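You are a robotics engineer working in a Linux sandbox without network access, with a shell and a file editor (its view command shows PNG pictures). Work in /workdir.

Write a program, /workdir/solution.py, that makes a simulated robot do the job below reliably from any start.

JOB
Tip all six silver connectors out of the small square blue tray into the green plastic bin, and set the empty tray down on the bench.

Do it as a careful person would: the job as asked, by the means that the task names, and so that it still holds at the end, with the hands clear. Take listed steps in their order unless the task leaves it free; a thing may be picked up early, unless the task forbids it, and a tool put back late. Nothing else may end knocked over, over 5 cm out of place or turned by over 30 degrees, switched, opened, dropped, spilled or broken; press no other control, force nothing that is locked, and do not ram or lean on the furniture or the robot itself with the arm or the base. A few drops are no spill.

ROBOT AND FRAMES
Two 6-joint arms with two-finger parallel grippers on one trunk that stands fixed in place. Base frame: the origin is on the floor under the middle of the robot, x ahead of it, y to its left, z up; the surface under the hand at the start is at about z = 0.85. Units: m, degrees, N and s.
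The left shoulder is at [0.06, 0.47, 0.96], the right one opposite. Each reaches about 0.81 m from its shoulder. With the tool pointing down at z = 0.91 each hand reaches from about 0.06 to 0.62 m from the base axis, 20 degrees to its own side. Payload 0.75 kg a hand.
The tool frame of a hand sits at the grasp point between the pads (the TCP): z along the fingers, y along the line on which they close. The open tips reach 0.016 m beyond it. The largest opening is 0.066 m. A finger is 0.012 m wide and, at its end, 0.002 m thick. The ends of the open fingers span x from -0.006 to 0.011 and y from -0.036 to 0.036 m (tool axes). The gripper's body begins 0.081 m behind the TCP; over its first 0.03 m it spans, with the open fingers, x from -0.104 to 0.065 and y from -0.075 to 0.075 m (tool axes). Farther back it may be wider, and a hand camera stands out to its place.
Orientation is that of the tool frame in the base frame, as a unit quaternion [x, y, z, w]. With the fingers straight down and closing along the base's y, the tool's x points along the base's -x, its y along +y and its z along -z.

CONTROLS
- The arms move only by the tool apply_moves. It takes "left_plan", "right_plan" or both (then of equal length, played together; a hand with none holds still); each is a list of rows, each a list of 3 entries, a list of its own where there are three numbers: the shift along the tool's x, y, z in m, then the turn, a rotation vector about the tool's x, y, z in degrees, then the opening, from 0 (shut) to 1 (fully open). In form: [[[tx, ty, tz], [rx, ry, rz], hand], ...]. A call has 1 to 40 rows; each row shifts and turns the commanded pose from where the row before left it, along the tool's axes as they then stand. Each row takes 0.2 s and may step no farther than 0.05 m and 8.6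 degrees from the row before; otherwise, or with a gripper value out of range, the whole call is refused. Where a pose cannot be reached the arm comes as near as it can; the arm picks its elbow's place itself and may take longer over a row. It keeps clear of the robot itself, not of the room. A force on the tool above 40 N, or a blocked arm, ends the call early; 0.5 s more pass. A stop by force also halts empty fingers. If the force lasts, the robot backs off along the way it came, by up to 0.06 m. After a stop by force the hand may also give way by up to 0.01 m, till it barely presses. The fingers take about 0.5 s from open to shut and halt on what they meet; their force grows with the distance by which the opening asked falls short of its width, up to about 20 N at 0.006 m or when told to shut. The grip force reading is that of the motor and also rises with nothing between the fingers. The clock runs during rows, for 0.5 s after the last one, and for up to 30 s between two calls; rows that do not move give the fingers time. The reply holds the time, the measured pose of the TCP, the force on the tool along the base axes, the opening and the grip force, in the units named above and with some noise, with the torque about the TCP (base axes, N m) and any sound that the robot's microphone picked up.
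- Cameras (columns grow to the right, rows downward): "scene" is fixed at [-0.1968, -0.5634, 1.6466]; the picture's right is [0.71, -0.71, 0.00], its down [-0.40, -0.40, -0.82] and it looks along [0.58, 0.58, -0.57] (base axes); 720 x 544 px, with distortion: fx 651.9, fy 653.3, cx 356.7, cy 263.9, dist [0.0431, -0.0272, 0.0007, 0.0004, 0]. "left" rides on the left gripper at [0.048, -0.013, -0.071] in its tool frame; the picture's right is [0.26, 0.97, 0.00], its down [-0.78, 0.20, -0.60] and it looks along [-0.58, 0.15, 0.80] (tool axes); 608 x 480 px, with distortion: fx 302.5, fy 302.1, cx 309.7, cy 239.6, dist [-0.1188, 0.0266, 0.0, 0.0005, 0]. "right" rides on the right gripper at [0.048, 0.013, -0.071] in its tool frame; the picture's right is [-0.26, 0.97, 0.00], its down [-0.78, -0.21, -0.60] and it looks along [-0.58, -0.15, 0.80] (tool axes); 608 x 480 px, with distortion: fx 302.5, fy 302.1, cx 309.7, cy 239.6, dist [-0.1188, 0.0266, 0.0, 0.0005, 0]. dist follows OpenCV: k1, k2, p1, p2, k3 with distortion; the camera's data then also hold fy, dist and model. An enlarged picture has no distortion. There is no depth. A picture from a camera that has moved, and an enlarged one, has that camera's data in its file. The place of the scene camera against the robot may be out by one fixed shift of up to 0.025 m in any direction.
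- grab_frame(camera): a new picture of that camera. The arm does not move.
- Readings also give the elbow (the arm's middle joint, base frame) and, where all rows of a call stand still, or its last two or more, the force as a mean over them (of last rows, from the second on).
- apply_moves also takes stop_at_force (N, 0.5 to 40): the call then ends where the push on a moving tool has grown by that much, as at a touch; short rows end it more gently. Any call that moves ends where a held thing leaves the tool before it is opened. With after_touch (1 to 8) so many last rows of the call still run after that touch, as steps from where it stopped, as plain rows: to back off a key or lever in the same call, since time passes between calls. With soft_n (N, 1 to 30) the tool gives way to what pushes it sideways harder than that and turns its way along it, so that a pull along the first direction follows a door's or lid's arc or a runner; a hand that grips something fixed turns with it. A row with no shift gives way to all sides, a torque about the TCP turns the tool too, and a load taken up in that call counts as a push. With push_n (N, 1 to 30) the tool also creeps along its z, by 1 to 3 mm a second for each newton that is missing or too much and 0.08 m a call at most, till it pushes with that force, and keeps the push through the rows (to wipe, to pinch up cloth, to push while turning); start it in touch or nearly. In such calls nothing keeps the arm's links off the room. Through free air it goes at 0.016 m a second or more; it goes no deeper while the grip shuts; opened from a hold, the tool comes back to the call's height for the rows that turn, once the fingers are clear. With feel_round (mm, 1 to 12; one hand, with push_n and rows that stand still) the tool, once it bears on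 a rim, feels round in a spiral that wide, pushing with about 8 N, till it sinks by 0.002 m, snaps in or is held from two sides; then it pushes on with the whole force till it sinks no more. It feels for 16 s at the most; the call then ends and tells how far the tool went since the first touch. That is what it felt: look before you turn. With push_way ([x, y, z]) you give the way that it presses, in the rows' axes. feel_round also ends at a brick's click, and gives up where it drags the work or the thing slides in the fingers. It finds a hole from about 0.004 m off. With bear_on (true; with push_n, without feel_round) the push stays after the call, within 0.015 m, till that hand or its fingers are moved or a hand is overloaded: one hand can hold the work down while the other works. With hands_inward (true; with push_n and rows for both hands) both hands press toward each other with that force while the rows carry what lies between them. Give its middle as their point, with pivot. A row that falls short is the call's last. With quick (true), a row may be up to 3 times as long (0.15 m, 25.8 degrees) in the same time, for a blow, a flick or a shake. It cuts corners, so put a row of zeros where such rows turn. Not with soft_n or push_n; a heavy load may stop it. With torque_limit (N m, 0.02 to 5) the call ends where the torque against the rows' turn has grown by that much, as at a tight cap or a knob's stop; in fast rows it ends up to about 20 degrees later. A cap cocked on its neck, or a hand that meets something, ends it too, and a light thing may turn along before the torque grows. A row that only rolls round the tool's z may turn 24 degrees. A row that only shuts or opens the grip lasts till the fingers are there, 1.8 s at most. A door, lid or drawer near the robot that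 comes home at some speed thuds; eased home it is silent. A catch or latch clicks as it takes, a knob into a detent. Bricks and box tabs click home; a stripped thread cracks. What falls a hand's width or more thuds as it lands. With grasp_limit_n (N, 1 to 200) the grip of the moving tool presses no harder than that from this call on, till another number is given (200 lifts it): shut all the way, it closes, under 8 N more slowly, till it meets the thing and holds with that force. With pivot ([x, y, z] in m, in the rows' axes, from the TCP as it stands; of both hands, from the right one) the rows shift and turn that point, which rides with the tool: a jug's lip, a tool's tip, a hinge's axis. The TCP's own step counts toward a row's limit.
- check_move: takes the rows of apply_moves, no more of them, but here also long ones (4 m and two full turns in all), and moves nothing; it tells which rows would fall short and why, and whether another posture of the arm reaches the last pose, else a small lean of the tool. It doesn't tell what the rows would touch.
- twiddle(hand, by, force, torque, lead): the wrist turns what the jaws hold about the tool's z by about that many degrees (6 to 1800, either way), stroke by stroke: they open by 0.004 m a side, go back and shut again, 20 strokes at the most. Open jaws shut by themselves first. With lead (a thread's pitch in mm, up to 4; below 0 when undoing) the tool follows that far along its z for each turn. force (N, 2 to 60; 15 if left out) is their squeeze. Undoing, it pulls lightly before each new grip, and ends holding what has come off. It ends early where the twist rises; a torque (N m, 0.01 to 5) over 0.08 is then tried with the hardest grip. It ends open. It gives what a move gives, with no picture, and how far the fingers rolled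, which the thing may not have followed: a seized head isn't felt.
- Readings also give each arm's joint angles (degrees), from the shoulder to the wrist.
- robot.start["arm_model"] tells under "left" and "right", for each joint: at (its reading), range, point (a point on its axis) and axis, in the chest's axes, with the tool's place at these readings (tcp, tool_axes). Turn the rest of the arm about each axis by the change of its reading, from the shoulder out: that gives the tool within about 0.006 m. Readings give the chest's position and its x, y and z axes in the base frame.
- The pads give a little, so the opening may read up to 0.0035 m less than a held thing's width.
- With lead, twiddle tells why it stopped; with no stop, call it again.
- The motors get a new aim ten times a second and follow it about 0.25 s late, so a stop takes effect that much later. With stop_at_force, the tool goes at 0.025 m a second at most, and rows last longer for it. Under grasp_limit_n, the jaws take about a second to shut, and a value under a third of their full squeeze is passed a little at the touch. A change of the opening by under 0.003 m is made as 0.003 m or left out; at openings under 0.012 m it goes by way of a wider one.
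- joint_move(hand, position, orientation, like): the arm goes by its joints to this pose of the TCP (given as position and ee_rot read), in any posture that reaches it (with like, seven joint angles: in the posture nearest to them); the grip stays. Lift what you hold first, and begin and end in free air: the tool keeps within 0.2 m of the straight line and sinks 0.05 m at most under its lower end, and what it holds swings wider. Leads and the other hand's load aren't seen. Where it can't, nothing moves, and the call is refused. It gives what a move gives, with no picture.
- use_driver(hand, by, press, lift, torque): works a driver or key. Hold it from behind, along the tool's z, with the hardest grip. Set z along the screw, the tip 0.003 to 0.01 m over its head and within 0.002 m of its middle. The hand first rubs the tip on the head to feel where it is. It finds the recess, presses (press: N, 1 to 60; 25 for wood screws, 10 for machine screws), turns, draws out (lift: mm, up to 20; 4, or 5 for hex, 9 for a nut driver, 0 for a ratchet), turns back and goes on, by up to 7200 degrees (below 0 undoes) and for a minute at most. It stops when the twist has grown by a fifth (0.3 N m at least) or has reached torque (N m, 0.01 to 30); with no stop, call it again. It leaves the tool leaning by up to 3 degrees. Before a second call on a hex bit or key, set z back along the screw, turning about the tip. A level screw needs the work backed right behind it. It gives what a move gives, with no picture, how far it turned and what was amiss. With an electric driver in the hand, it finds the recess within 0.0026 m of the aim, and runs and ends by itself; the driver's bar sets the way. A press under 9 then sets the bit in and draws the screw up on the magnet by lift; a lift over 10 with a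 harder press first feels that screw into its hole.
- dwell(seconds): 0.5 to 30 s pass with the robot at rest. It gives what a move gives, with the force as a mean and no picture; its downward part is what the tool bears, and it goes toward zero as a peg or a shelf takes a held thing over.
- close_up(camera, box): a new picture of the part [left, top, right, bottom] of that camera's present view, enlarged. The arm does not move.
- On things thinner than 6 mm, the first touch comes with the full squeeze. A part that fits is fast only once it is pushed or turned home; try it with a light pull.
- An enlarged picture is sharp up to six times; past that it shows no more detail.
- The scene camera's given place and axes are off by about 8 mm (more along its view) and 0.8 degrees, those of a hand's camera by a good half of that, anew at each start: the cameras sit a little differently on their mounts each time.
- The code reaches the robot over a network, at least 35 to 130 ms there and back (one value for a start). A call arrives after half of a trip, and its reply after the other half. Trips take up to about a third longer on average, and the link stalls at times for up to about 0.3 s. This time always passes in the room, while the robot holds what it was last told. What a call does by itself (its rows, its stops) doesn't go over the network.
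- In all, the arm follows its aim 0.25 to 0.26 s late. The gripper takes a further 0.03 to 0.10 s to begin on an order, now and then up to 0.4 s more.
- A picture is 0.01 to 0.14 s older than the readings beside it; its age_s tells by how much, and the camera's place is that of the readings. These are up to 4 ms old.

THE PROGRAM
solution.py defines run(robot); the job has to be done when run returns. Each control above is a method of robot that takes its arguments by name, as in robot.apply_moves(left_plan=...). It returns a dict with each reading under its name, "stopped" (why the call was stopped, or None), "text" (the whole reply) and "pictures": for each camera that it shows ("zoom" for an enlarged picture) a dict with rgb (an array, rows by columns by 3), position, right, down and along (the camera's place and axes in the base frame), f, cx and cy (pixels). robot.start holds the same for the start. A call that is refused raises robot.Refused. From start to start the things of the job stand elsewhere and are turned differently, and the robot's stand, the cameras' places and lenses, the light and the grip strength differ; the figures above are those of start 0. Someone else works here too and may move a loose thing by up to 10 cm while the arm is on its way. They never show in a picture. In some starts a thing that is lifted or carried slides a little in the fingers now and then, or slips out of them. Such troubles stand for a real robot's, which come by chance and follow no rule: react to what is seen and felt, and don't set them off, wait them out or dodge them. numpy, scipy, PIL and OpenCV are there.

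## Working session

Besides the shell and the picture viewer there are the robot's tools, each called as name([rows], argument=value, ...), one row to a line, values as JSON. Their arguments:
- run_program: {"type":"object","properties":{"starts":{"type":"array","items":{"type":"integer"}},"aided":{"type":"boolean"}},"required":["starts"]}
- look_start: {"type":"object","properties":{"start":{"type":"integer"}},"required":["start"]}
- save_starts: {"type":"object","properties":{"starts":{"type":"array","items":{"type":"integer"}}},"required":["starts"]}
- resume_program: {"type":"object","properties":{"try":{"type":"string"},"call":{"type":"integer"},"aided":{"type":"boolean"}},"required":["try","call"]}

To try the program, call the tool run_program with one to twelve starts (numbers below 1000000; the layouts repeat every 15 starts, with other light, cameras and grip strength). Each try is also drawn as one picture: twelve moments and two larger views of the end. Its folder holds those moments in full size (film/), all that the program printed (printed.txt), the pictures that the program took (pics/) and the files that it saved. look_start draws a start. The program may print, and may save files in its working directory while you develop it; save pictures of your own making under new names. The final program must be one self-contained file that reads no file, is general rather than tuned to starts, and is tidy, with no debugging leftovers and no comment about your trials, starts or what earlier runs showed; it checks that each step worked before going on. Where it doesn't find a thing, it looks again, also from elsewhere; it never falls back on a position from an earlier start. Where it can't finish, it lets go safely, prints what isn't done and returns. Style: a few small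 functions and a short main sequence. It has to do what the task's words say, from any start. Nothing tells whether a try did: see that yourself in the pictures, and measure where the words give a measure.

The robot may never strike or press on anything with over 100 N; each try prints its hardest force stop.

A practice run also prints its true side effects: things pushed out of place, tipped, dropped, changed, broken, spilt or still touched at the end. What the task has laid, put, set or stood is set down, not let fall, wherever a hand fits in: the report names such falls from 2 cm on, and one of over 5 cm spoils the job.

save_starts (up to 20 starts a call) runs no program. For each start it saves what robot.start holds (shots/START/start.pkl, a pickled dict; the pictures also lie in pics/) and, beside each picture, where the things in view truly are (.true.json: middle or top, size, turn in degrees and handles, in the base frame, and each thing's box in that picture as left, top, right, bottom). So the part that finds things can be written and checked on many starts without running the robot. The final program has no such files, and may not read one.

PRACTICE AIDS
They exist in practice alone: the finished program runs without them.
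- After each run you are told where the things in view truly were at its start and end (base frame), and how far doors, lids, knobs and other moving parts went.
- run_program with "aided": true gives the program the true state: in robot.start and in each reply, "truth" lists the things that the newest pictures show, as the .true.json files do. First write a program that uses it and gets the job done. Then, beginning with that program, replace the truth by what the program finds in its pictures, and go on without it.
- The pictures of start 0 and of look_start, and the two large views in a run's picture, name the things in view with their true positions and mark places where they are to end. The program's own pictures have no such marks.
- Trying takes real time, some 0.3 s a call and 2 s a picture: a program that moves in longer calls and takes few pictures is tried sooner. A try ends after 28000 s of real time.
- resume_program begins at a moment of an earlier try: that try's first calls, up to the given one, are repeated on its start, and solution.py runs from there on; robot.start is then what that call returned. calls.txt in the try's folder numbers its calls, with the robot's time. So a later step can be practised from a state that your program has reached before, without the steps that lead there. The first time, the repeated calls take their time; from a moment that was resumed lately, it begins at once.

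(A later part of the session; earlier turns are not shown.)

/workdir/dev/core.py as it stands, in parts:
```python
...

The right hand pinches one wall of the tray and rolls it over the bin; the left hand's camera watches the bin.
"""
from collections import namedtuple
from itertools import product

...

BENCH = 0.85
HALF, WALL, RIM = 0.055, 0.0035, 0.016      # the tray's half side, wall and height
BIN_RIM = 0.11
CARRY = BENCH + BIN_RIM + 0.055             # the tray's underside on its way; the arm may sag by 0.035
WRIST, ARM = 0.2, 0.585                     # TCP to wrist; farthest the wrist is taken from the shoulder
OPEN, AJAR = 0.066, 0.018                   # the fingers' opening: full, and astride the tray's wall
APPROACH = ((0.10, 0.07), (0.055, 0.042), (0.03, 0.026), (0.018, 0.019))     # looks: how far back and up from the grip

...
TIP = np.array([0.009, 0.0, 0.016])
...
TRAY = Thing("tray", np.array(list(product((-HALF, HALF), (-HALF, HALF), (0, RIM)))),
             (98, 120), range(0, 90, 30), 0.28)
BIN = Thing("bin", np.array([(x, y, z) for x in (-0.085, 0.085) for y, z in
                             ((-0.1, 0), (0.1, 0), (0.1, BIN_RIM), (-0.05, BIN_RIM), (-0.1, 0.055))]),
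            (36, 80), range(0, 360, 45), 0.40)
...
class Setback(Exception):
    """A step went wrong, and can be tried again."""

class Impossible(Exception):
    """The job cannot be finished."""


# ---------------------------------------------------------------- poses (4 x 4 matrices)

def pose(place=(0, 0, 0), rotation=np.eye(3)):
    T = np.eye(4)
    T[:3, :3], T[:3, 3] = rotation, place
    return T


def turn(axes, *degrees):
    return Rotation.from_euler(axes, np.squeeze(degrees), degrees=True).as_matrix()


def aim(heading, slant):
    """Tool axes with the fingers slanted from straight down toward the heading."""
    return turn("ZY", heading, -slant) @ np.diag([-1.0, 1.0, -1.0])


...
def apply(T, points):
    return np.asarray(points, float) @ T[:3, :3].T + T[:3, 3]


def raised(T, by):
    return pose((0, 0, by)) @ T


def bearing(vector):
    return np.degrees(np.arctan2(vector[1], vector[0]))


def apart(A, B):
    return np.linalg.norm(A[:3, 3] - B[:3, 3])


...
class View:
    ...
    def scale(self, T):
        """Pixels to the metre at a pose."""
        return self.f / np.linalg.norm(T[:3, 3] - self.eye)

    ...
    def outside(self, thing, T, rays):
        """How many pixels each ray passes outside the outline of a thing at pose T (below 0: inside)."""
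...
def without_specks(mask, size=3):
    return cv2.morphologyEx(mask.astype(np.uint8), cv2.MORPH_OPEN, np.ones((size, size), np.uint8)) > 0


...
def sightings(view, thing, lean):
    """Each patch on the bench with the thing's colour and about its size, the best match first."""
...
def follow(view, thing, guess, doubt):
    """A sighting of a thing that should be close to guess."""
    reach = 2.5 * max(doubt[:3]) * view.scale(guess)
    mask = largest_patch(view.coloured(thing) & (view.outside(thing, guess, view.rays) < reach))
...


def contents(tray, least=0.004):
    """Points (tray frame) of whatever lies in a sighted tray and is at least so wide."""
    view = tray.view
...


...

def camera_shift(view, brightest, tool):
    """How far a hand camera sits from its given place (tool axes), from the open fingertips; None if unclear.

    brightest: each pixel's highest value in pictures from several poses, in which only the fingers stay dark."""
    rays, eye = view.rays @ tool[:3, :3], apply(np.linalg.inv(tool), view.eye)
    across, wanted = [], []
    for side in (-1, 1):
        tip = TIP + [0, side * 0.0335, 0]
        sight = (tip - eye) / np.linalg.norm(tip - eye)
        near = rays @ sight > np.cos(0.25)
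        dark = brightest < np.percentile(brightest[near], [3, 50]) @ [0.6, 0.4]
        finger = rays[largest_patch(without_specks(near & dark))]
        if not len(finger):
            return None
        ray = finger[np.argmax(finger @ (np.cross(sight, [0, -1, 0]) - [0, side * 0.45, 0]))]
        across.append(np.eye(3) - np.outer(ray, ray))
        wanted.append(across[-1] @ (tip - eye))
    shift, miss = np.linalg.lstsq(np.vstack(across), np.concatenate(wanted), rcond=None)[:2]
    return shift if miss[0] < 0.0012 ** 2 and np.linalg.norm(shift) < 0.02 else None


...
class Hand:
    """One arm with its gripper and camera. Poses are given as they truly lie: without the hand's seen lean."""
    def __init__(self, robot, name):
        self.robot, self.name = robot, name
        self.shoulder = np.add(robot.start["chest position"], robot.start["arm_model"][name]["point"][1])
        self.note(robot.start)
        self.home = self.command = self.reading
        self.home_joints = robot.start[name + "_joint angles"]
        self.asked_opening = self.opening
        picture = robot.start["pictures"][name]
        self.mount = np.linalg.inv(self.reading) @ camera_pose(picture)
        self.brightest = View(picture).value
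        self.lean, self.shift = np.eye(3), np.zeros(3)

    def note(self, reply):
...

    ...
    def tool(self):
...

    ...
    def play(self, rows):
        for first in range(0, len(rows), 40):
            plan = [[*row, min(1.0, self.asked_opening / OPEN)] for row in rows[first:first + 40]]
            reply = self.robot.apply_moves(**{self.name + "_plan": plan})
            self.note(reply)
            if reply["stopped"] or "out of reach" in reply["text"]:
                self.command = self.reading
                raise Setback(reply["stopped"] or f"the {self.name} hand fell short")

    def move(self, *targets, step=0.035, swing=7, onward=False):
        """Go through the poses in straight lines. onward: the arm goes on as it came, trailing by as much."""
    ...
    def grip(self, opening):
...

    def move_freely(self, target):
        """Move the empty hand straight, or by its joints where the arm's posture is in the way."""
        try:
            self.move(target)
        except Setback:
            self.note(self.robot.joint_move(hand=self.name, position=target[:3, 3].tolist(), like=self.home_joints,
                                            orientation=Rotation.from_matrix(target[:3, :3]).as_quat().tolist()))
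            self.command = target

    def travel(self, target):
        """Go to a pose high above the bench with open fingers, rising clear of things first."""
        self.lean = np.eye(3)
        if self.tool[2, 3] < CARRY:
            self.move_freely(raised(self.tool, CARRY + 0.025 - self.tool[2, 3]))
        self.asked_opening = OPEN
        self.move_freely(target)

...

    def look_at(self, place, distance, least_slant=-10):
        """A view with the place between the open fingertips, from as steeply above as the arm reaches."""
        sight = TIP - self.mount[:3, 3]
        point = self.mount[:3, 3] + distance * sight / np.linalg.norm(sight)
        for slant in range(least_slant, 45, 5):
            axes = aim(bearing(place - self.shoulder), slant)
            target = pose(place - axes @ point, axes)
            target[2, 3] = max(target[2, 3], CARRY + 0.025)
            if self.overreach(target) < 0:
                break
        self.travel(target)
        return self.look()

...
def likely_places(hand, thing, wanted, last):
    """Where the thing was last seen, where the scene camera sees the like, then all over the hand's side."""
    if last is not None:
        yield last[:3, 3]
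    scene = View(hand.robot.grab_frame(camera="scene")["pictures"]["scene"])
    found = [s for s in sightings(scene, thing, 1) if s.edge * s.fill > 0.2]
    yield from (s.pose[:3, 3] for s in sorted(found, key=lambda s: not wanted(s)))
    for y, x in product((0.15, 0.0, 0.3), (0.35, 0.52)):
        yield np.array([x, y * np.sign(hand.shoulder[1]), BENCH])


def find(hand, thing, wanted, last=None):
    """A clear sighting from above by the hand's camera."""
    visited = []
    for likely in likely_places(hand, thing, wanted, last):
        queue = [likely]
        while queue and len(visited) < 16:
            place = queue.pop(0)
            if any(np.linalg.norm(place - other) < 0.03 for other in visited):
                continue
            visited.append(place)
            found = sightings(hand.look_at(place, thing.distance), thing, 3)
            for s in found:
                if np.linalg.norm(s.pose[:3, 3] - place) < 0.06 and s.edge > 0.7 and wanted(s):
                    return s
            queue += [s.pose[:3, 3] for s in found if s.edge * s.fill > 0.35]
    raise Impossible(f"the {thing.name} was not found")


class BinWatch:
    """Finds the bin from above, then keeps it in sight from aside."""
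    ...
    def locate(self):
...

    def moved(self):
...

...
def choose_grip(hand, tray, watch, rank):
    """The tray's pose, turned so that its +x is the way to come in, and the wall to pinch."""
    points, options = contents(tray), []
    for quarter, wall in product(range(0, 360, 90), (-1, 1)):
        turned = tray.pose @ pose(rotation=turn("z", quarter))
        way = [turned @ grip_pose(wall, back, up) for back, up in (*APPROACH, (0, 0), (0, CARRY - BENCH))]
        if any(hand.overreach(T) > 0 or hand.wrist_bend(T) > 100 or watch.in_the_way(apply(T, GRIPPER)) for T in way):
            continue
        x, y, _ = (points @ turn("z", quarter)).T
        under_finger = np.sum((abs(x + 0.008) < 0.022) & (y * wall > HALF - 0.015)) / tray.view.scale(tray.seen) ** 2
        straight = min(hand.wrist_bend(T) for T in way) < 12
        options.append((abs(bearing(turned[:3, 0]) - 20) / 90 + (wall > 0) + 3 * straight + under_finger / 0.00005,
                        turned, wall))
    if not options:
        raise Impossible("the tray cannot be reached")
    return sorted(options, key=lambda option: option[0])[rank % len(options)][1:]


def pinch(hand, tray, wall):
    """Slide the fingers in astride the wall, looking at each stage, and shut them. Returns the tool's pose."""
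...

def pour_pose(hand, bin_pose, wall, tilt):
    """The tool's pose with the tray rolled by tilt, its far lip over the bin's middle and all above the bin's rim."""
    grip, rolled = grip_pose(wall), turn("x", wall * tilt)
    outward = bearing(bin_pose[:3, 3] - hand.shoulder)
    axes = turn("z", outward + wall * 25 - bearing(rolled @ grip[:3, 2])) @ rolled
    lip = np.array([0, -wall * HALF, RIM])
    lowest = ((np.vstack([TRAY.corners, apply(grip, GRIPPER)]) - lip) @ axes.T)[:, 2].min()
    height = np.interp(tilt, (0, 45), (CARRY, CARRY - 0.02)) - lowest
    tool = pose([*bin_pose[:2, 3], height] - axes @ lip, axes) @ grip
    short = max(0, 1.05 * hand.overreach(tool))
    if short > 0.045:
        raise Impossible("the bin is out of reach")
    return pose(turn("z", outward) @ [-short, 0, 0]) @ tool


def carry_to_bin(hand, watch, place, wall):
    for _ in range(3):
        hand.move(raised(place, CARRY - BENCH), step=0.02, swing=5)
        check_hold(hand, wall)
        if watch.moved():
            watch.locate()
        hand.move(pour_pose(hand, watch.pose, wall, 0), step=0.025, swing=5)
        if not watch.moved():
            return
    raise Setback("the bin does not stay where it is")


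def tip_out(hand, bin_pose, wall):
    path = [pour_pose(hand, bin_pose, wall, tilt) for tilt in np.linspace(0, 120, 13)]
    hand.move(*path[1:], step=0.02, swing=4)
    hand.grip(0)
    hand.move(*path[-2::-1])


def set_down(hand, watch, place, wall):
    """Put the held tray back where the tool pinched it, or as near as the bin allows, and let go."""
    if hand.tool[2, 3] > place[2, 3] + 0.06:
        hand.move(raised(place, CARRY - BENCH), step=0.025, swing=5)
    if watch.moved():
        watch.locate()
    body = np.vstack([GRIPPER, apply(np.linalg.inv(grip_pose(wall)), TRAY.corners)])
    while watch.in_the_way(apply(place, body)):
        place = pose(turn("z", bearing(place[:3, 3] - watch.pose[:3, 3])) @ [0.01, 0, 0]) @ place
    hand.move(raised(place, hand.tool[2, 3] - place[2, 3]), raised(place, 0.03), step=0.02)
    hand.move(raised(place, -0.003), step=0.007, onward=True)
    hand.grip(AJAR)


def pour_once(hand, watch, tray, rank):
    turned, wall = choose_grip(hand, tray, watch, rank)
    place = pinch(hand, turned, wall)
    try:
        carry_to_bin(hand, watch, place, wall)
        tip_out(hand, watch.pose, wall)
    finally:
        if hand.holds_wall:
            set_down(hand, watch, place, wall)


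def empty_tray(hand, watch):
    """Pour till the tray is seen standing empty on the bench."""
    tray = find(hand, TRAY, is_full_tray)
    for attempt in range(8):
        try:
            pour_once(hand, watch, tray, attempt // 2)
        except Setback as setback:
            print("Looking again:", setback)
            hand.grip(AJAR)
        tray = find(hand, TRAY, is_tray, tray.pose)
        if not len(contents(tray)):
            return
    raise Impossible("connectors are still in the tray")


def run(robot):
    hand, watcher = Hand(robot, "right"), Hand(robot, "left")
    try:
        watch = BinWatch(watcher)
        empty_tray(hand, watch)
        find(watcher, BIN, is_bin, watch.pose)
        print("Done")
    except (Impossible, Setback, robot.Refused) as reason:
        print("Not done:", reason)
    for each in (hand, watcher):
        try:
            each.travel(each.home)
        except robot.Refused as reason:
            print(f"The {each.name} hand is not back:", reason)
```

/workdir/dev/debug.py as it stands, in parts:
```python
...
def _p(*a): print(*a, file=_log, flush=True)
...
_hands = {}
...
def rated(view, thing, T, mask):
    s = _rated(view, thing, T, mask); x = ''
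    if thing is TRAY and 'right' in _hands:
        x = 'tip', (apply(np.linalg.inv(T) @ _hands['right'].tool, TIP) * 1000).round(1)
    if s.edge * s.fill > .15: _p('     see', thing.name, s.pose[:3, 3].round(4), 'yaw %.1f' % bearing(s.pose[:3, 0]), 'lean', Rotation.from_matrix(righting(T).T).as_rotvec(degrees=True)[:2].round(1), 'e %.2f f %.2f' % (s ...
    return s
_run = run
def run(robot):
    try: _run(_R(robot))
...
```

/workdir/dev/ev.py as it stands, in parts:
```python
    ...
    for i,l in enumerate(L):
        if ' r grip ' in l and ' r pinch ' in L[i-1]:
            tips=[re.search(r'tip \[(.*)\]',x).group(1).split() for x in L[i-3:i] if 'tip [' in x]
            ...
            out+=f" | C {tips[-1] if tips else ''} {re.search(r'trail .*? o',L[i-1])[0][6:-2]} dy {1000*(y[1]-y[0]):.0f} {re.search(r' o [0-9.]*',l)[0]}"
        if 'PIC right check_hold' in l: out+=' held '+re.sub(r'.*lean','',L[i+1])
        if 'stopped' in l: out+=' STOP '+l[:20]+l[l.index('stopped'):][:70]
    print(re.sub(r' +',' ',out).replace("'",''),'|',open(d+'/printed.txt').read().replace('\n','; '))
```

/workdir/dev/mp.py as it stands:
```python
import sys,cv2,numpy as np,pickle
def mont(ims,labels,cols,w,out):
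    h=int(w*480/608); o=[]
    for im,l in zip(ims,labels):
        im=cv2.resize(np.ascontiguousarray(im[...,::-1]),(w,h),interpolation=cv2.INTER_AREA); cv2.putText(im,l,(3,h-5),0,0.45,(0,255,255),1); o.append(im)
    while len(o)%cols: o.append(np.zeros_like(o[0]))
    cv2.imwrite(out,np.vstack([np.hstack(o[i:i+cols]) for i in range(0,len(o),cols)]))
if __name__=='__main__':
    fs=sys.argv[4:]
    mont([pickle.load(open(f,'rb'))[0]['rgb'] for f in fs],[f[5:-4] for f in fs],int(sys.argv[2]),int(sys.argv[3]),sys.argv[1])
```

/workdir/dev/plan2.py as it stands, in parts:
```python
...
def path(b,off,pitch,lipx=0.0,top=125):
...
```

```bash
cd /workdir/dev; cp core.py core_012.py; python - <<'EOF'
s=open('core.py').read()
def rep(a,b):
    global s
    assert s.count(a)==1,a
    s=s.replace(a,b)
rep('''The right hand pinches one wall of the tray and rolls it over the bin; the left hand's camera watches the bin.
"""
from collections import namedtuple
''','''One hand pinches a wall of the tray and rolls it over the bin, while the other hand's camera watches the bin.
"""
from collections import namedtuple
from contextlib import suppress
''')
rep('''BENCH = 0.85
''','''CONNECTORS = 6
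BENCH = 0.85
''')
rep("CARRY = BENCH + BIN_RIM + 0.055 ","CARRY = BENCH + BIN_RIM + 0.065 ")
rep('''OPEN, AJAR =''','''POUR_REACH = 0.75                           # farthest bin from the shoulder that the tray's lip gets well over
OPEN, AJAR =''')
rep("APPROACH = ((0.10, 0.07),","APPROACH = ((0.12, 0.065),")
rep('''    """The job cannot be finished."""
''','''    """The job cannot be finished."""


class OutOfReach(Impossible):
    """This hand cannot do the job."""
''')
rep('''def camera_shift(''','''def count_connectors(sighting):
    """How many connectors lie in a bin sighted from straight above; those that touch are told by their area."""
    view = sighting.view
    inside = (view.outside(BIN, sighting.seen, view.rays) < -4) & ~view.black
    silver = without_specks(inside & (view.saturation < 0.6 * np.median(view.saturation[inside])))
    patches = cv2.connectedComponentsWithStats(silver.astype(np.uint8))[2][1:, cv2.CC_STAT_AREA]
    return sum(max(1, round(area / 0.0003)) for area in patches / view.scale(sighting.seen) ** 2 if area > 0.00005)


def camera_shift(''')
rep('''        self.note(robot.start)
        self.home =''','''        self.side = np.sign(self.shoulder[1])
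        self.note(robot.start)
        self.home =''')
rep("y * np.sign(hand.shoulder[1])","y * hand.side")
rep('''        if self.tool[2, 3] < CARRY:
            self.move_freely(raised(self.tool, CARRY + 0.025 - self.tool[2, 3]))''','''        if self.tool[2, 3] < CARRY - 0.01:
            self.move_freely(raised(self.tool, CARRY + 0.015 - self.tool[2, 3]))''')
rep("max(target[2, 3], CARRY + 0.025)","max(target[2, 3], CARRY + 0.015)")
rep("def look_at(self, place, distance, least_slant=-10):","def look_at(self, place, distance, least_slant=-10, roll=0):")
rep("axes = aim(bearing(place - self.shoulder), slant)\n","axes = aim(bearing(place - self.shoulder), slant) @ turn(\"z\", roll)\n")
rep('''        options.append((abs(bearing(turned[:3, 0]) - 20) / 90 + (wall > 0) + 3 * straight + under_finger / 0.00005,
                        turned, wall))
    if not options:
        raise Impossible("the tray cannot be reached")''','''        awkward = abs(bearing(turned[:3, 0]) + 20 * hand.side) / 90 + (wall != hand.side)
        options.append((awkward + 3 * straight + under_finger / 0.00005, turned, wall))
    if not options:
        raise OutOfReach(f"the {hand.name} hand cannot reach the tray")''')
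rep('''def pour_pose(hand''','''def check_reach(hand, watch):
    if np.linalg.norm((watch.pose[:3, 3] - hand.shoulder)[:2]) > POUR_REACH:
        raise OutOfReach(f"the {hand.name} hand cannot reach the bin")


def pour_pose(hand''')
rep("(CARRY, CARRY - 0.02)","(CARRY, CARRY - 0.03)")
rep('''    if short > 0.045:
        raise Impossible("the bin is out of reach")
''','')
rep('''            watch.locate()
        hand.move(pour_pose(''','''            watch.locate()
            check_reach(hand, watch)
        hand.move(pour_pose(''')
rep("    hand.move(*path[-2::-1])\n","    hand.move(*(raised(T, 0.02) for T in path[-2::-1]))\n")
rep('''        hand.move(raised(place, CARRY - BENCH), step=0.025, swing=5)
    if watch.moved():
        watch.locate()
''','''        hand.move(raised(place, CARRY - BENCH), step=0.025, swing=5)
    with suppress(Impossible):
        if watch.moved():
            watch.locate()
''')
i=s.index('def pour_once(')
s=s[:i]+'''def pour_once(hand, watch, tray, rank):
    """Pinch the tray, tip it over the bin and, whatever happens on the way, set it down."""
    check_reach(hand, watch)
    turned, wall = choose_grip(hand, tray, watch, rank)
    place = pinch(hand, turned, wall)
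    try:
        carry_to_bin(hand, watch, place, wall)
        tip_out(hand, watch.pose, wall)
    finally:
        for _ in range(3):
            if hand.holds_wall:
                with suppress(Setback):
                    set_down(hand, watch, place, wall)


def empty_tray(hand, watch):
    """Pour till the tray is seen standing empty on the bench."""
    tray = find(hand, TRAY, is_full_tray)
    for attempt in range(9):
        try:
            pour_once(hand, watch, tray, attempt // 3)
        except Setback as setback:
            print("Looking again:", setback)
            hand.grip(AJAR)
        tray = find(hand, TRAY, is_tray, tray.pose)
        if not len(contents(tray)):
            return
    raise Impossible("connectors are still in the tray")


def check_bin(watch):
    """Count the connectors in the bin, with the camera swung round to look straight down into it."""
    counts = []
    for distance in (0.37, 0.33):
        view = watch.hand.look_at(watch.pose[:3, 3], distance, least_slant=25, roll=-160 * watch.hand.side)
        counts.append(count_connectors(follow(view, BIN, watch.pose, (0.015, 0.015, 0.006, 4, 3))))
        if counts[-1] >= CONNECTORS:
            return
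    raise Impossible(f"only {max(counts)} of the {CONNECTORS} connectors are seen in the bin")


def withdraw(*hands):
    for hand in hands:
        try:
            hand.travel(hand.home)
        except hand.robot.Refused as reason:
            print(f"The {hand.name} hand is not back:", reason)


def tip_with(hand, watcher):
    """The whole job with one hand pouring and the other watching."""
    try:
        watch = BinWatch(watcher)
        empty_tray(hand, watch)
        withdraw(hand)
        check_bin(watch)
    finally:
        withdraw(hand, watcher)


def run(robot):
    right, left = Hand(robot, "right"), Hand(robot, "left")
    try:
        try:
            tip_with(right, left)
        except OutOfReach as reason:
            print("Changing hands:", reason)
            tip_with(left, right)
        print("Done")
    except (Impossible, Setback, robot.Refused) as reason:
        print("Not done:", reason)
'''
open('core.py','w').write(s)
d=open('debug.py').read()
d=d.replace("_run = run\n","""_count = count_connectors
def count_connectors(s):
    n = _count(s); _p('     count', n, 'eye', apply(np.linalg.inv(s.seen), s.view.eye).round(3)); return n
_run = run
""").replace("if thing is TRAY and 'right' in _hands:\n        x = 'tip', (apply(np.linalg.inv(T) @ _hands['right'].tool, TIP) * 1000).round(1)",
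"if thing is TRAY:\n        x = 'tip', (apply(np.linalg.inv(T) @ min(_hands.values(), key=lambda h: apart(h.tool, T)).tool, TIP) * 1000).round(1)")
open('debug.py','w').write(d)
EOF
sed -i "s/if ' r grip ' in l and ' r pinch ' in L\[i-1\]:/if re.search(' [rl] grip ',l) and re.search(' [rl] pinch ',L[i-1]):/; s/if 'PIC right check_hold' in l:/if 'check_hold' in l and 'PIC' in l:/" ev.py
sed -i "s/        if 'stopped' in l:/        if '     count' in l: out+=l\n        if 'stopped' in l:/" ev.py
cd ..; (cat dev/core.py; echo "POUR_REACH = 0.68"; cat dev/debug.py) > solution.py; python -c "import solution"; rm -f log.txt
```

```text
(no output)
```

run_program(starts=[1,3,13,6,2,7], aided=true)

```text
start 1: the program ran to its end; ended at 31 s after 20 calls; force stops 0; side effects: none; picture: runs/014_start1/film.png
truly, at the start (base frame, m): screws tray middle [0.35, -0.05, 0.858], turned -180.0 degrees; returns bin middle [0.293, 0.222, 0.905], turned 144.0 degrees; camera connector middle [0.375, -0.028, 0.867], turned -180.0 degrees; camera connector middle [0.35, -0.028, 0.867], turned -180.0 degrees; camera connector middle [0.325, -0.028, 0.867], turned -180.0 degrees; camera connector middle [0.375, -0.072, 0.867], turned -180.0 degrees; camera connector middle [0.35, -0.072, 0.867], turned -180.0 degrees; camera connector middle [0.325, -0.072, 0.867], turned -180.0 degrees; charger box middle [0.515, 0.495, 0.91], turned -86.0 degrees; battery box middle [0.515, 0.385, 0.877], turned -96.0 degrees; hub box middle [0.515, -0.515, 0.865], turned -90.0 degrees; solid state drive box middle [0.507, -0.355, 0.861], turned 0.0 degrees; mouse box middle [0.52, 0.645, 0.875], turned 0.0 degrees; scan station power switch middle [0.593, -0.365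, 0.892], turned to 50.0 degrees (shut 0.0, open 50.0); memory stick box middle [0.508, 0.275, 0.858], turned 0.0 degrees; label printer power switch middle [0.636, 0.547, 0.901], turned to 50.0 degrees (shut 0.0, open 50.0)
truly, at the end (base frame, m): screws tray middle [0.35, -0.05, 0.858], turned -180.0 degrees; returns bin middle [0.293, 0.222, 0.905], turned 144.0 degrees; camera connector middle [0.375, -0.028, 0.867], turned -180.0 degrees; camera connector middle [0.35, -0.028, 0.867], turned -180.0 degrees; camera connector middle [0.325, -0.028, 0.867], turned -180.0 degrees; camera connector middle [0.375, -0.072, 0.867], turned -180.0 degrees; camera connector middle [0.35, -0.072, 0.867], turned -180.0 degrees; camera connector middle [0.325, -0.072, 0.867], turned -180.0 degrees; charger box middle [0.515, 0.495, 0.91], turned -86.0 degrees; battery box middle [0.515, 0.385, 0.877], turned -96.0 degrees; hub box middle [0.515, -0.515, 0.865], turned -90.0 degrees; solid state drive box middle [0.507, -0.355, 0.861], turned 0.0 degrees; memory stick box middle [0.508, 0.275, 0.858], turned 0.0 degrees; scan station power switch middle [0.593, -0.365, 0.892], turned to 50.0 degrees (shut 0.0, open 50.0); packed stamp middle [0.485, -0.715, 0.883], turned -90.0 degrees; stock terminal 0 key middle [0.631, -0.509, 0.883], slid to -0.0 (shut 0.0, open 0.004)
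truly, parts that move: scan station power switch turns from 0 (shut) to 50 (open) degrees: 50 at the start, 50 to 50 on the way, 50 at the end; label printer power switch turns from 0 (shut) to 50 (open) degrees: 50 at the start, 50 to 50 on the way, 50 at the end; stock terminal 0 key slides from 0 (shut) to 4 (open) mm: -0 at the start, -0 to -0 on the way, -0 at the end; hand scanner scan key slides from 0 (shut) to 4 (open) mm: -0 at the start, -0 to -0 on the way, -0 at the end; stock terminal 1 key slides from 0 (shut) to 4 (open) mm: -0 at the start, -0 to -0 on the way, -0 at the end; stock terminal 2 key slides from 0 (shut) to 4 (open) mm: -0 at the start, -0 to -0 on the way, -0 at the end; stock terminal 3 key slides from 0 (shut) to 4 (open) mm: -0 at the start, -0 to -0 on the way, -0 at the end; order carton first long flap turns from 0 (shut) to 105 (open) degrees: 100.6 at the start, 100.6 to 100.6 on the way, 100.6 at the end
Changing hands: the right hand cannot reach the bin
Not done: the left hand cannot reach the tray

start 3: the program ran to its end; ended at 31 s after 20 calls; force stops 0; side effects: none; picture: runs/014_start3/film.png
truly, at the start (base frame, m): screws tray middle [0.4, -0.05, 0.858], turned -180.0 degrees; returns bin middle [0.398, 0.166, 0.905], turned 179.0 degrees; camera connector middle [0.425, -0.028, 0.867], turned -180.0 degrees; camera connector middle [0.4, -0.028, 0.867], turned -180.0 degrees; camera connector middle [0.375, -0.028, 0.867], turned -180.0 degrees; camera connector middle [0.425, -0.072, 0.867], turned -180.0 degrees; camera connector middle [0.4, -0.072, 0.867], turned -180.0 degrees; camera connector middle [0.375, -0.072, 0.867], turned -180.0 degrees; charger box middle [0.565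, 0.495, 0.91], turned -86.0 degrees; battery box middle [0.565, 0.385, 0.877], turned -96.0 degrees; hub box middle [0.565, -0.515, 0.865], turned -90.0 degrees; solid state drive box middle [0.557, -0.355, 0.861], turned 0.0 degrees; mouse box middle [0.57, 0.645, 0.875], turned 0.0 degrees; packed stamp middle [0.535, -0.715, 0.883], turned -90.0 degrees; memory stick box middle [0.558, 0.275, 0.858], turned 0.0 degrees; scan station power switch middle [0.643, -0.365, 0.892], turned to 50.0 degrees (shut 0.0, open 50.0)
truly, at the end (base frame, m): screws tray middle [0.4, -0.05, 0.858], turned -180.0 degrees; returns bin middle [0.398, 0.166, 0.905], turned 179.0 degrees; camera connector middle [0.425, -0.028, 0.867], turned -180.0 degrees; camera connector middle [0.4, -0.028, 0.867], turned -180.0 degrees; camera connector middle [0.375, -0.028, 0.867], turned -180.0 degrees; camera connector middle [0.425, -0.072, 0.867], turned -180.0 degrees; camera connector middle [0.4, -0.072, 0.867], turned -180.0 degrees; camera connector middle [0.375, -0.072, 0.867], turned -180.0 degrees; charger box middle [0.565, 0.495, 0.91], turned -86.0 degrees; battery box middle [0.565, 0.385, 0.877], turned -96.0 degrees; hub box middle [0.565, -0.515, 0.865], turned -90.0 degrees; solid state drive box middle [0.557, -0.355, 0.861], turned 0.0 degrees; mouse box middle [0.57, 0.645, 0.875], turned 0.0 degrees; memory stick box middle [0.558, 0.275, 0.858], turned 0.0 degrees; packed stamp middle [0.535, -0.715, 0.883], turned -90.0 degrees; scan station power switch middle [0.643, -0.365, 0.892], turned to 50.0 degrees (shut 0.0, open 50.0)
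truly, parts that move: scan station power switch turns from 0 (shut) to 50 (open) degrees: 50 at the start, 50 to 50 on the way, 50 at the end; order carton first long flap turns from 0 (shut) to 105 (open) degrees: 100.6 at the start, 100.6 to 100.6 on the way, 100.6 at the end; order carton second end flap turns from 0 (shut) to 105 (open) degrees: 109.5 at the start, 109.5 to 109.5 on the way, 109.5 at the end; parcel scale power switch turns from 0 (shut) to 50 (open) degrees: 50 at the start, 50 to 50 on the way, 50 at the end
Changing hands: the right hand cannot reach the bin
Not done: the left hand cannot reach the tray

start 13: the program ran to its end; ended at 28 s after 20 calls; force stops 0; side effects: none; picture: runs/014_start13/film.png
truly, at the start (base frame, m): screws tray middle [0.4, -0.1, 0.858], turned -180.0 degrees; returns bin middle [0.335, 0.198, 0.905], turned -170.0 degrees; camera connector middle [0.425, -0.078, 0.867], turned -180.0 degrees; camera connector middle [0.4, -0.078, 0.867], turned -180.0 degrees; camera connector middle [0.375, -0.078, 0.867], turned -180.0 degrees; camera connector middle [0.425, -0.122, 0.867], turned -180.0 degrees; camera connector middle [0.4, -0.122, 0.867], turned -180.0 degrees; camera connector middle [0.375, -0.122, 0.867], turned -180.0 degrees; solid state drive box middle [0.557, -0.405, 0.861], turned 0.0 degrees; hub box middle [0.565, -0.565, 0.865], turned -90.0 degrees; scan station power switch middle [0.643, -0.415, 0.892], turned to 50.0 degrees (shut 0.0, open 50.0); memory stick box middle [0.558, 0.225, 0.858], turned 0.0 degrees
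truly, at the end (base frame, m): screws tray middle [0.4, -0.1, 0.858], turned -180.0 degrees; returns bin middle [0.335, 0.198, 0.905], turned -170.0 degrees; camera connector middle [0.425, -0.078, 0.867], turned -180.0 degrees; camera connector middle [0.4, -0.078, 0.867], turned -180.0 degrees; camera connector middle [0.375, -0.078, 0.867], turned -180.0 degrees; camera connector middle [0.425, -0.122, 0.867], turned -180.0 degrees; camera connector middle [0.4, -0.122, 0.867], turned -180.0 degrees; camera connector middle [0.375, -0.122, 0.867], turned -180.0 degrees; solid state drive box middle [0.557, -0.405, 0.861], turned 0.0 degrees; hub box middle [0.565, -0.565, 0.865], turned -90.0 degrees; memory stick box middle [0.558, 0.225, 0.858], turned 0.0 degrees; scan station power switch middle [0.643, -0.415, 0.892], turned to 50.0 degrees (shut 0.0, open 50.0); adapter box middle [0.565, 0.025, 0.899], turned 0.0 degrees; battery box middle [0.565, 0.335, 0.877], turned -96.0 degrees
truly, parts that move: scan station power switch turns from 0 (shut) to 50 (open) degrees: 50 at the start, 50 to 50 on the way, 50 at the end; order carton first long flap turns from 0 (shut) to 105 (open) degrees: 100.6 at the start, 100.6 to 100.6 on the way, 100.6 at the end; order carton second end flap turns from 0 (shut) to 105 (open) degrees: 109.5 at the start, 109.5 to 109.5 on the way, 109.5 at the end; parcel scale power switch turns from 0 (shut) to 50 (open) degrees: 50 at the start, 50 to 50 on the way, 50 at the end
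Changing hands: the right hand cannot reach the bin
Not done: the left hand cannot reach the tray

start 6: the program ran to its end; ended at 29 s after 20 calls; force stops 0; side effects: none; picture: runs/014_start6/film.png
truly, at the start (base frame, m): screws tray middle [0.35, -0.15, 0.858], turned -180.0 degrees; returns bin middle [0.328, 0.168, 0.905], turned -34.0 degrees; camera connector middle [0.375, -0.128, 0.867], turned -180.0 degrees; camera connector middle [0.35, -0.128, 0.867], turned -180.0 degrees; camera connector middle [0.325, -0.128, 0.867], turned -180.0 degrees; camera connector middle [0.375, -0.172, 0.867], turned -180.0 degrees; camera connector middle [0.35, -0.172, 0.867], turned -180.0 degrees; camera connector middle [0.325, -0.172, 0.867], turned -180.0 degrees; charger box middle [0.515, 0.395, 0.91], turned -86.0 degrees; solid state drive box middle [0.507, -0.455, 0.861], turned 0.0 degrees; mouse box middle [0.52, 0.545, 0.875], turned 0.0 degrees; hub box middle [0.515, -0.615, 0.865], turned -90.0 degrees; scan station power switch middle [0.593, -0.465, 0.892], turned to 50.0 degrees (shut 0.0, open 50.0); battery box middle [0.515, 0.285, 0.877], turned -96.0 degrees; label printer power switch middle [0.636, 0.447, 0.901], turned to 50.0 degrees (shut 0.0, open 50.0); label printer return key middle [0.62, 0.57, 0.886], slid to -0.0 (shut 0.0, open 0.004)
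truly, at the end (base frame, m): screws tray middle [0.35, -0.15, 0.858], turned -180.0 degrees; returns bin middle [0.328, 0.168, 0.905], turned -34.0 degrees; camera connector middle [0.375, -0.128, 0.867], turned -180.0 degrees; camera connector middle [0.35, -0.128, 0.867], turned -180.0 degrees; camera connector middle [0.325, -0.128, 0.867], turned -180.0 degrees; camera connector middle [0.375, -0.172, 0.867], turned -180.0 degrees; camera connector middle [0.35, -0.172, 0.867], turned -180.0 degrees; camera connector middle [0.325, -0.172, 0.867], turned -180.0 degrees; charger box middle [0.515, 0.395, 0.91], turned -86.0 degrees; solid state drive box middle [0.507, -0.455, 0.861], turned 0.0 degrees; mouse box middle [0.52, 0.545, 0.875], turned 0.0 degrees; hub box middle [0.515, -0.615, 0.865], turned -90.0 degrees; scan station power switch middle [0.593, -0.465, 0.892], turned to 50.0 degrees (shut 0.0, open 50.0); battery box middle [0.515, 0.285, 0.877], turned -96.0 degrees; label printer power switch middle [0.636, 0.447, 0.901], turned to 50.0 degrees (shut 0.0, open 50.0); memory box middle [0.5, -0.225, 0.859], turned -90.0 degrees
truly, parts that move: scan station power switch turns from 0 (shut) to 50 (open) degrees: 50 at the start, 50 to 50 on the way, 50 at the end; label printer power switch turns from 0 (shut) to 50 (open) degrees: 50 at the start, 50 to 50 on the way, 50 at the end; label printer return key slides from 0 (shut) to 4 (open) mm: -0 at the start, -0 to -0 on the way, -0 at the end; order carton first long flap turns from 0 (shut) to 105 (open) degrees: 100.6 at the start, 100.6 to 100.6 on the way, 100.6 at the end; order carton second end flap turns from 0 (shut) to 105 (open) degrees: 109.5 at the start, 109.5 to 109.5 on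 the way, 109.5 at the end; stock terminal 0 key slides from 0 (shut) to 4 (open) mm: -0 at the start, -0 to -0 on the way, -0 at the end; label printer ship key slides from 0 (shut) to 4 (open) mm: -0 at the start, -0 to -0 on the way, -0 at the end; parcel scale power switch turns from 0 (shut) to 50 (open) degrees: 50 at the start, 50 to 50 on the way, 50 at the end
Changing hands: the right hand cannot reach the bin
Not done: the left hand cannot reach the tray

start 2: the program ran to its end; ended at 30 s after 22 calls; force stops 0; side effects: none; picture: runs/014_start2/film.png
truly, at the start (base frame, m): screws tray middle [0.4, -0.15, 0.858], turned -180.0 degrees; returns bin middle [0.39, 0.14, 0.905], turned -20.0 degrees; camera connector middle [0.425, -0.128, 0.867], turned -180.0 degrees; camera connector middle [0.4, -0.128, 0.867], turned -180.0 degrees; camera connector middle [0.375, -0.128, 0.867], turned -180.0 degrees; camera connector middle [0.425, -0.172, 0.867], turned -180.0 degrees; camera connector middle [0.4, -0.172, 0.867], turned -180.0 degrees; camera connector middle [0.375, -0.172, 0.867], turned -180.0 degrees; charger box middle [0.565, 0.395, 0.91], turned -86.0 degrees; solid state drive box middle [0.557, -0.455, 0.861], turned 0.0 degrees; mouse box middle [0.57, 0.545, 0.875], turned 0.0 degrees; hub box middle [0.565, -0.615, 0.865], turned -90.0 degrees; battery box middle [0.565, 0.285, 0.877], turned -96.0 degrees; scan station power switch middle [0.643, -0.465, 0.892], turned to 50.0 degrees (shut 0.0, open 50.0)
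truly, at the end (base frame, m): screws tray middle [0.4, -0.15, 0.858], turned -180.0 degrees; returns bin middle [0.39, 0.14, 0.905], turned -20.0 degrees; camera connector middle [0.425, -0.128, 0.867], turned -180.0 degrees; camera connector middle [0.4, -0.128, 0.867], turned -180.0 degrees; camera connector middle [0.375, -0.128, 0.867], turned -180.0 degrees; camera connector middle [0.425, -0.172, 0.867], turned -180.0 degrees; camera connector middle [0.4, -0.172, 0.867], turned -180.0 degrees; camera connector middle [0.375, -0.172, 0.867], turned -180.0 degrees; solid state drive box middle [0.557, -0.455, 0.861], turned 0.0 degrees; battery box middle [0.565, 0.285, 0.877], turned -96.0 degrees; hub box middle [0.565, -0.615, 0.865], turned -90.0 degrees; scan station power switch middle [0.643, -0.465, 0.892], turned to 50.0 degrees (shut 0.0, open 50.0)
truly, parts that move: scan station power switch turns from 0 (shut) to 50 (open) degrees: 50 at the start, 50 to 50 on the way, 50 at the end; parcel scale power switch turns from 0 (shut) to 50 (open) degrees: 50 at the start, 50 to 50 on the way, 50 at the end; parcel scale tare key slides from 0 (shut) to 4 (open) mm: -0 at the start, -0 to -0 on the way, -0 at the end; order carton first long flap turns from 0 (shut) to 105 (open) degrees: 100.6 at the start, 100.6 to 100.6 on the way, 100.6 at the end; order carton second end flap turns from 0 (shut) to 105 (open) degrees: 109.5 at the start, 109.5 to 109.5 on the way, 109.5 at the end
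Changing hands: the right hand cannot reach the bin
Not done: it found no way there; nothing moved

start 7: the program ran to its end; ended at 65 s after 39 calls; force stops 0; side effects: none; picture: runs/014_start7/film.png
truly, at the start (base frame, m): screws tray middle [0.45, -0.15, 0.858], turned -180.0 degrees; returns bin middle [0.394, 0.077, 0.905], turned 109.0 degrees; camera connector middle [0.475, -0.128, 0.867], turned -180.0 degrees; camera connector middle [0.45, -0.128, 0.867], turned -180.0 degrees; camera connector middle [0.425, -0.128, 0.867], turned -180.0 degrees; camera connector middle [0.475, -0.172, 0.867], turned -180.0 degrees; camera connector middle [0.45, -0.172, 0.867], turned -180.0 degrees; camera connector middle [0.425, -0.172, 0.867], turned -180.0 degrees; charger box middle [0.615, 0.395, 0.91], turned -86.0 degrees; solid state drive box middle [0.607, -0.455, 0.861], turned 0.0 degrees; mouse box middle [0.62, 0.545, 0.875], turned 0.0 degrees
truly, at the end (base frame, m): screws tray middle [0.452, -0.149, 0.858], turned -180.0 degrees; returns bin middle [0.394, 0.077, 0.905], turned 109.0 degrees; camera connector middle [0.471, 0.04, 0.86], turned 139.0 degrees; camera connector middle [0.454, 0.081, 0.86], turned 179.0 degrees; camera connector middle [0.488, 0.031, 0.867], turned -75.0 degrees; camera connector middle [0.417, 0.07, 0.86], turned -138.0 degrees; camera connector middle [0.299, 0.1, 0.86], turned -117.0 degrees; camera connector middle [0.426, 0.03, 0.86], turned 22.0 degrees; charger box middle [0.615, 0.395, 0.91], turned -86.0 degrees; solid state drive box middle [0.607, -0.455, 0.861], turned 0.0 degrees; mouse box middle [0.62, 0.545, 0.875], turned 0.0 degrees
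truly, parts that move: order carton first long flap turns from 0 (shut) to 105 (open) degrees: 100.6 at the start, 100.6 to 100.6 on the way, 100.6 at the end; order carton second end flap turns from 0 (shut) to 105 (open) degrees: 109.5 at the start, 109.5 to 109.5 on the way, 109.5 at the end; scan station power switch turns from 0 (shut) to 50 (open) degrees: 50 at the start, 50 to 50 on the way, 50 at the end; parcel scale power switch turns from 0 (shut) to 50 (open) degrees: 50 at the start, 50 to 50 on the way, 50 at the end; parcel scale tare key slides from 0 (shut) to 4 (open) mm: -0 at the start, -0 to -0 on the way, -0 at the end; order carton first end flap turns from 0 (shut) to 105 (open) degrees: 109.6 at the start, 109.6 to 109.6 on the way, 109.6 at the end
Done
```

```bash
cd /workdir; sed "s/\[('tray.*//" runs/014_start2/log.txt | tail -12 | cut -c1-200; python dev/ev.py 014 | tail -1;  sed "s/\[('tray.*//" runs/014_start7/log.txt | sed -n '/^19 /,$p' | cut -c1-160; python dev/mp.py /tmp/m.png 1 608 $(ls runs/014_start7/p0*.pkl | tail -1)
```

```text
     see bin [0.3923 0.1255 0.8438] yaw -22.3 lean [-0.4  0.9] e 0.97 f 0.93
16 PIC scene likely_places 
     see tray [ 0.5569 -0.5545  0.8511] yaw 87.6 lean [1.4 0.2] e 0.96 f 0.76 tip [465.7 344.9 310.9]
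     see tray [ 0.3916 -0.1419  0.853 ] yaw -0.0 lean [ 0.2 -0.1] e 0.83 f 0.85 tip [-161.7   76.4  294. ]
17 21.8 l find 16 [0.3106, -0.04, 1.0341] trail [ 0  4 -6] o 0.0659 F [-10.4, 23.4, -8.3]   
18 PIC left find 
     see tray [ 0.1394 -0.2775  0.852 ] yaw 94.6 lean [-2.3  0.9] e 0.90 f 0.99 tip [ 225.6 -188.7  165. ]
     see tray [ 0.4005 -0.1504  0.8506] yaw 2.7 lean [-1.2 -0.1] e 0.87 f 0.96 tip [-85.9 116.7 166.3]
19 23.1 l find 7 [0.271, -0.0642, 1.0213] trail [172  68 -19] o 0.0659 F [19.0, -19.3, 9.3]   
20 26.9 l withdraw 16 [0.3045, 0.4653, 1.1547] trail [ 4 -5 -4] o 0.0659 F [-10.2, -0.7, -11.9]   
21 29.9 r withdraw 12 [0.2991, -0.4674, 1.1583] trail [-1  3  0] o 0.0659 F [-9.1, 0.2, -12.0]   
shifts [array([ 0.0012,  0.0029, -0.0024]), array([ 0.0004, -0.003 , -0.0012])]
014_start13 in 0/6 | Changing hands: the right hand cannot reach the bin; Not done: the left hand cannot reach the tray; 
19 21.4 r carry_to_bin 10 [0.4563, -0.2029, 1.0254] trail [  0   3 -20] o 0.002 F [1.6, 1.5, -9.7]   
20 PIC right check_hold 
     see tray [ 0.4567 -0.1514  1.0011] yaw -2.4 lean [-3.8  3.1] e 0.45 f 0.92 tip [  8.8 -50.7   7.9]
21 PIC left moved 
     see bin [0.3883 0.0833 0.8511] yaw 110.7 lean [-0.5  4.8] e 1.00 f 0.99
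22 23.8 r carry_to_bin 8 [0.4514, -0.0124, 1.0395] trail [-1 -5 -7] o 0.002 F [-9.7, -13.6, -5.1]   
23 PIC left moved 
     see bin [0.3884 0.0833 0.8507] yaw 110.7 lean [-0.4  4.8] e 0.88 f 0.97
24 32.3 r tip_out 39 [0.3358, 0.1039, 1.0998] trail [  1   0 -10] o 0.002 F [-3.1, -14.3, 1.8]  thud, thud, thud 
25 33.5 r grip 3 [0.3355, 0.1042, 1.1001] trail [ 1  0 -9] o 0.002 F [-2.7, -12.5, 1.8]   
26 39.1 r tip_out 24 [0.4549, -0.0042, 1.0396] trail [  3   3 -27] o 0.002 F [13.2, 20.1, 2.6]   
27 41.3 r set_down 8 [0.4578, -0.2005, 1.032] trail [  2   5 -14] o 0.002 F [10.6, 11.5, -1.4]   
28 PIC left moved 
     see bin [0.3881 0.0835 0.8511] yaw 110.5 lean [-0.4  4.8] e 1.00 f 0.97
29 43.6 r set_down 8 [0.457, -0.2061, 0.9033] trail [ 1 -1  3] o 0.002 F [-0.1, 2.2, 4.3]   
30 45.4 r set_down 6 [0.4575, -0.2044, 0.8709] trail [3 0 6] o 0.002 F [0.2, 2.4, 7.5]   
31 47.6 r grip 3 [0.458, -0.2043, 0.8712] trail [3 0 6] o 0.0182 F [1.2, -1.9, 0.3]   
32 49.3 r find 6 [0.458, -0.2032, 1.0216] trail [  0   1 -18] o 0.0182 F [0.8, 0.4, -8.1]   
33 52.3 r find 11 [0.414, -0.1553, 1.0403] trail [ 0  1 -2] o 0.0653 F [-10.2, -10.2, -5.7]   
34 PIC right find 
     see tray [ 0.454  -0.1519  0.8502] yaw 89.3 lean [-1.4  0.2] e 1.00 f 0.99 tip [-11.2  49.3 175.9]
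     see tray [ 0.6134 -0.4609  0.849 ] yaw -2.0 lean [0.1 0.6] e 0.56 f 0.39 tip [-218.8  290.8  177.2]
35 55.3 r withdraw 11 [0.3049, -0.4671, 1.154] trail [ 4  3 -4] o 0.0653 F [9.4, 0.8, 5.3]   
36 60.5 l check_bin 23 [0.3817, 0.0956, 1.1364] trail [-3  0 -2] o 0.066 F [-12.7, 15.1, -13.3]   
37 PIC left check_bin 
     see bin [0.3937 0.0837 0.8515] yaw 110.9 lean [-2.6  5.1] e 0.94 f 0.96
     count 8 eye [-0.003  0.015  0.364]
38 61.4 r withdraw 1 [0.3034, -0.4683, 1.1539] trail [ 3  2 -5] o 0.0653 F [8.3, 0.2, 2.2]   
39 65.3 l withdraw 17 [0.3056, 0.4677, 1.1565] trail [ 6 -2 -2] o 0.066 F [13.5, -1.4, 8.2]   
shifts [array([-0.0028, -0.0005,  0.0023]), array([-0.0019,  0.0014,  0.0047])]
```

View /tmp/m.png

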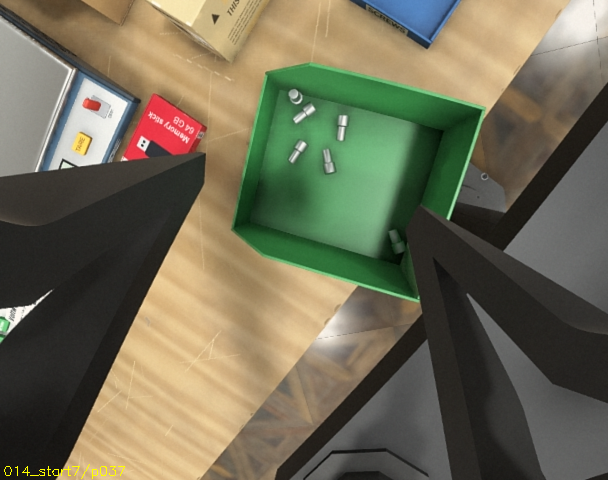

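```bash
cd /workdir/dev; python - <<'EOF'
s=open('core.py').read()
def rep(a,b):
    global s
    assert s.count(a)==1,a
    s=s.replace(a,b)
rep("One hand pinches a wall of the tray and rolls it over the bin, while the other hand's camera watches the bin.","The right hand pinches one wall of the tray and rolls it over the bin; the left hand's camera watches the bin.")
rep("POUR_REACH = 0.75                           # farthest bin from the shoulder that the tray's lip gets well over\n","")
rep('''

class OutOfReach(Impossible):
    """This hand cannot do the job."""
''','')
rep('''        self.side = np.sign(self.shoulder[1])
''','')
rep("y * hand.side","y * np.sign(hand.shoulder[1])")
rep("abs(bearing(turned[:3, 0]) + 20 * hand.side) / 90 + (wall != hand.side)","abs(bearing(turned[:3, 0]) - 20) / 90 + (wall > 0)")
rep('raise OutOfReach(f"the {hand.name} hand cannot reach the tray")','raise Impossible("the tray cannot be reached")')
rep('''def check_reach(hand, watch):
    if np.linalg.norm((watch.pose[:3, 3] - hand.shoulder)[:2]) > POUR_REACH:
        raise OutOfReach(f"the {hand.name} hand cannot reach the bin")


''','')
rep('''    return pose(turn("z", outward) @ [-short''','''    if short > 0.065:
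        raise Impossible("the bin is out of reach")
    return pose(turn("z", outward) @ [-short''')
rep("            check_reach(hand, watch)\n","")
rep("    check_reach(hand, watch)\n","")
rep("roll=-160 * watch.hand.side","roll=-160")
# a pose that the arm cannot get to is a setback; the search goes on elsewhere
rep('''        except Setback:
            self.note(self.robot.joint_move(hand=self.name, position=target[:3, 3].tolist(), like=self.home_joints,
                                            orientation=Rotation.from_matrix(target[:3, :3]).as_quat().tolist()))
            self.command = target
''','''        except FellShort:
            self.note(self.robot.joint_move(hand=self.name, position=target[:3, 3].tolist(), like=self.home_joints,
                                            orientation=Rotation.from_matrix(target[:3, :3]).as_quat().tolist()))
            self.command = target
''')
rep('''class Impossible(''','''class FellShort(Setback):
    """The arm could not follow its way."""


class Impossible(''')
rep('''                raise Setback(reply["stopped"] or f"the {self.name} hand fell short")''','''                raise Setback(reply["stopped"]) if reply["stopped"] else FellShort(f"the {self.name} hand fell short")''')
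rep('''            found = sightings(hand.look_at(place, thing.distance), thing, 3)
''','''            try:
                found = sightings(hand.look_at(place, thing.distance), thing, 3)
            except (Setback, hand.robot.Refused):
                continue
''')
i=s.index('def withdraw(')
s=s[:i]+'''def withdraw(hand):
    try:
        hand.travel(hand.home)
    except (Setback, hand.robot.Refused) as reason:
        print(f"The {hand.name} hand is not back:", reason)


def run(robot):
    hand, watcher = Hand(robot, "right"), Hand(robot, "left")
    try:
        watch = BinWatch(watcher)
        empty_tray(hand, watch)
        withdraw(hand)
        check_bin(watch)
        print("Done")
    except (Impossible, Setback, robot.Refused) as reason:
        print("Not done:", reason)
        withdraw(hand)
    withdraw(watcher)
'''
rep('''    inside = (view.outside(BIN, sighting.seen, view.rays) < -4) & ~view.black
    silver = without_specks(inside & (view.saturation < 0.6 * np.median(view.saturation[inside])))
''','''    inside = (view.outside(BIN, sighting.seen, view.rays) < -4) & ~view.black
    silver = without_specks(inside & (view.saturation < 0.6 * np.median(view.saturation[inside])))
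''')
open('core.py','w').write(s)
d=open('debug.py').read()
d=d.replace("    n = _count(s);","""    ys, xs = np.nonzero(s.view.outside(BIN, s.seen, s.view.rays) < 3)
    z = _hands['left'].robot.close_up(camera='left', box=[int(xs.min()), int(ys.min()), int(xs.max()), int(ys.max())])
    _pk.dump((dict(z['pictures']['zoom']), z.get('truth')), open(f'z{_hands["left"].robot.n - 1:03d}.pkl', 'wb'))
    n = _count(s);""")
open('debug.py','w').write(d)
EOF
cd ..; cat dev/core.py dev/debug.py > solution.py; python -c "import solution"; rm -f log.txt; python dev/mp.py /tmp/m.png 1 608 runs/014_start2/p018.pkl
```

```text
(no output)
```

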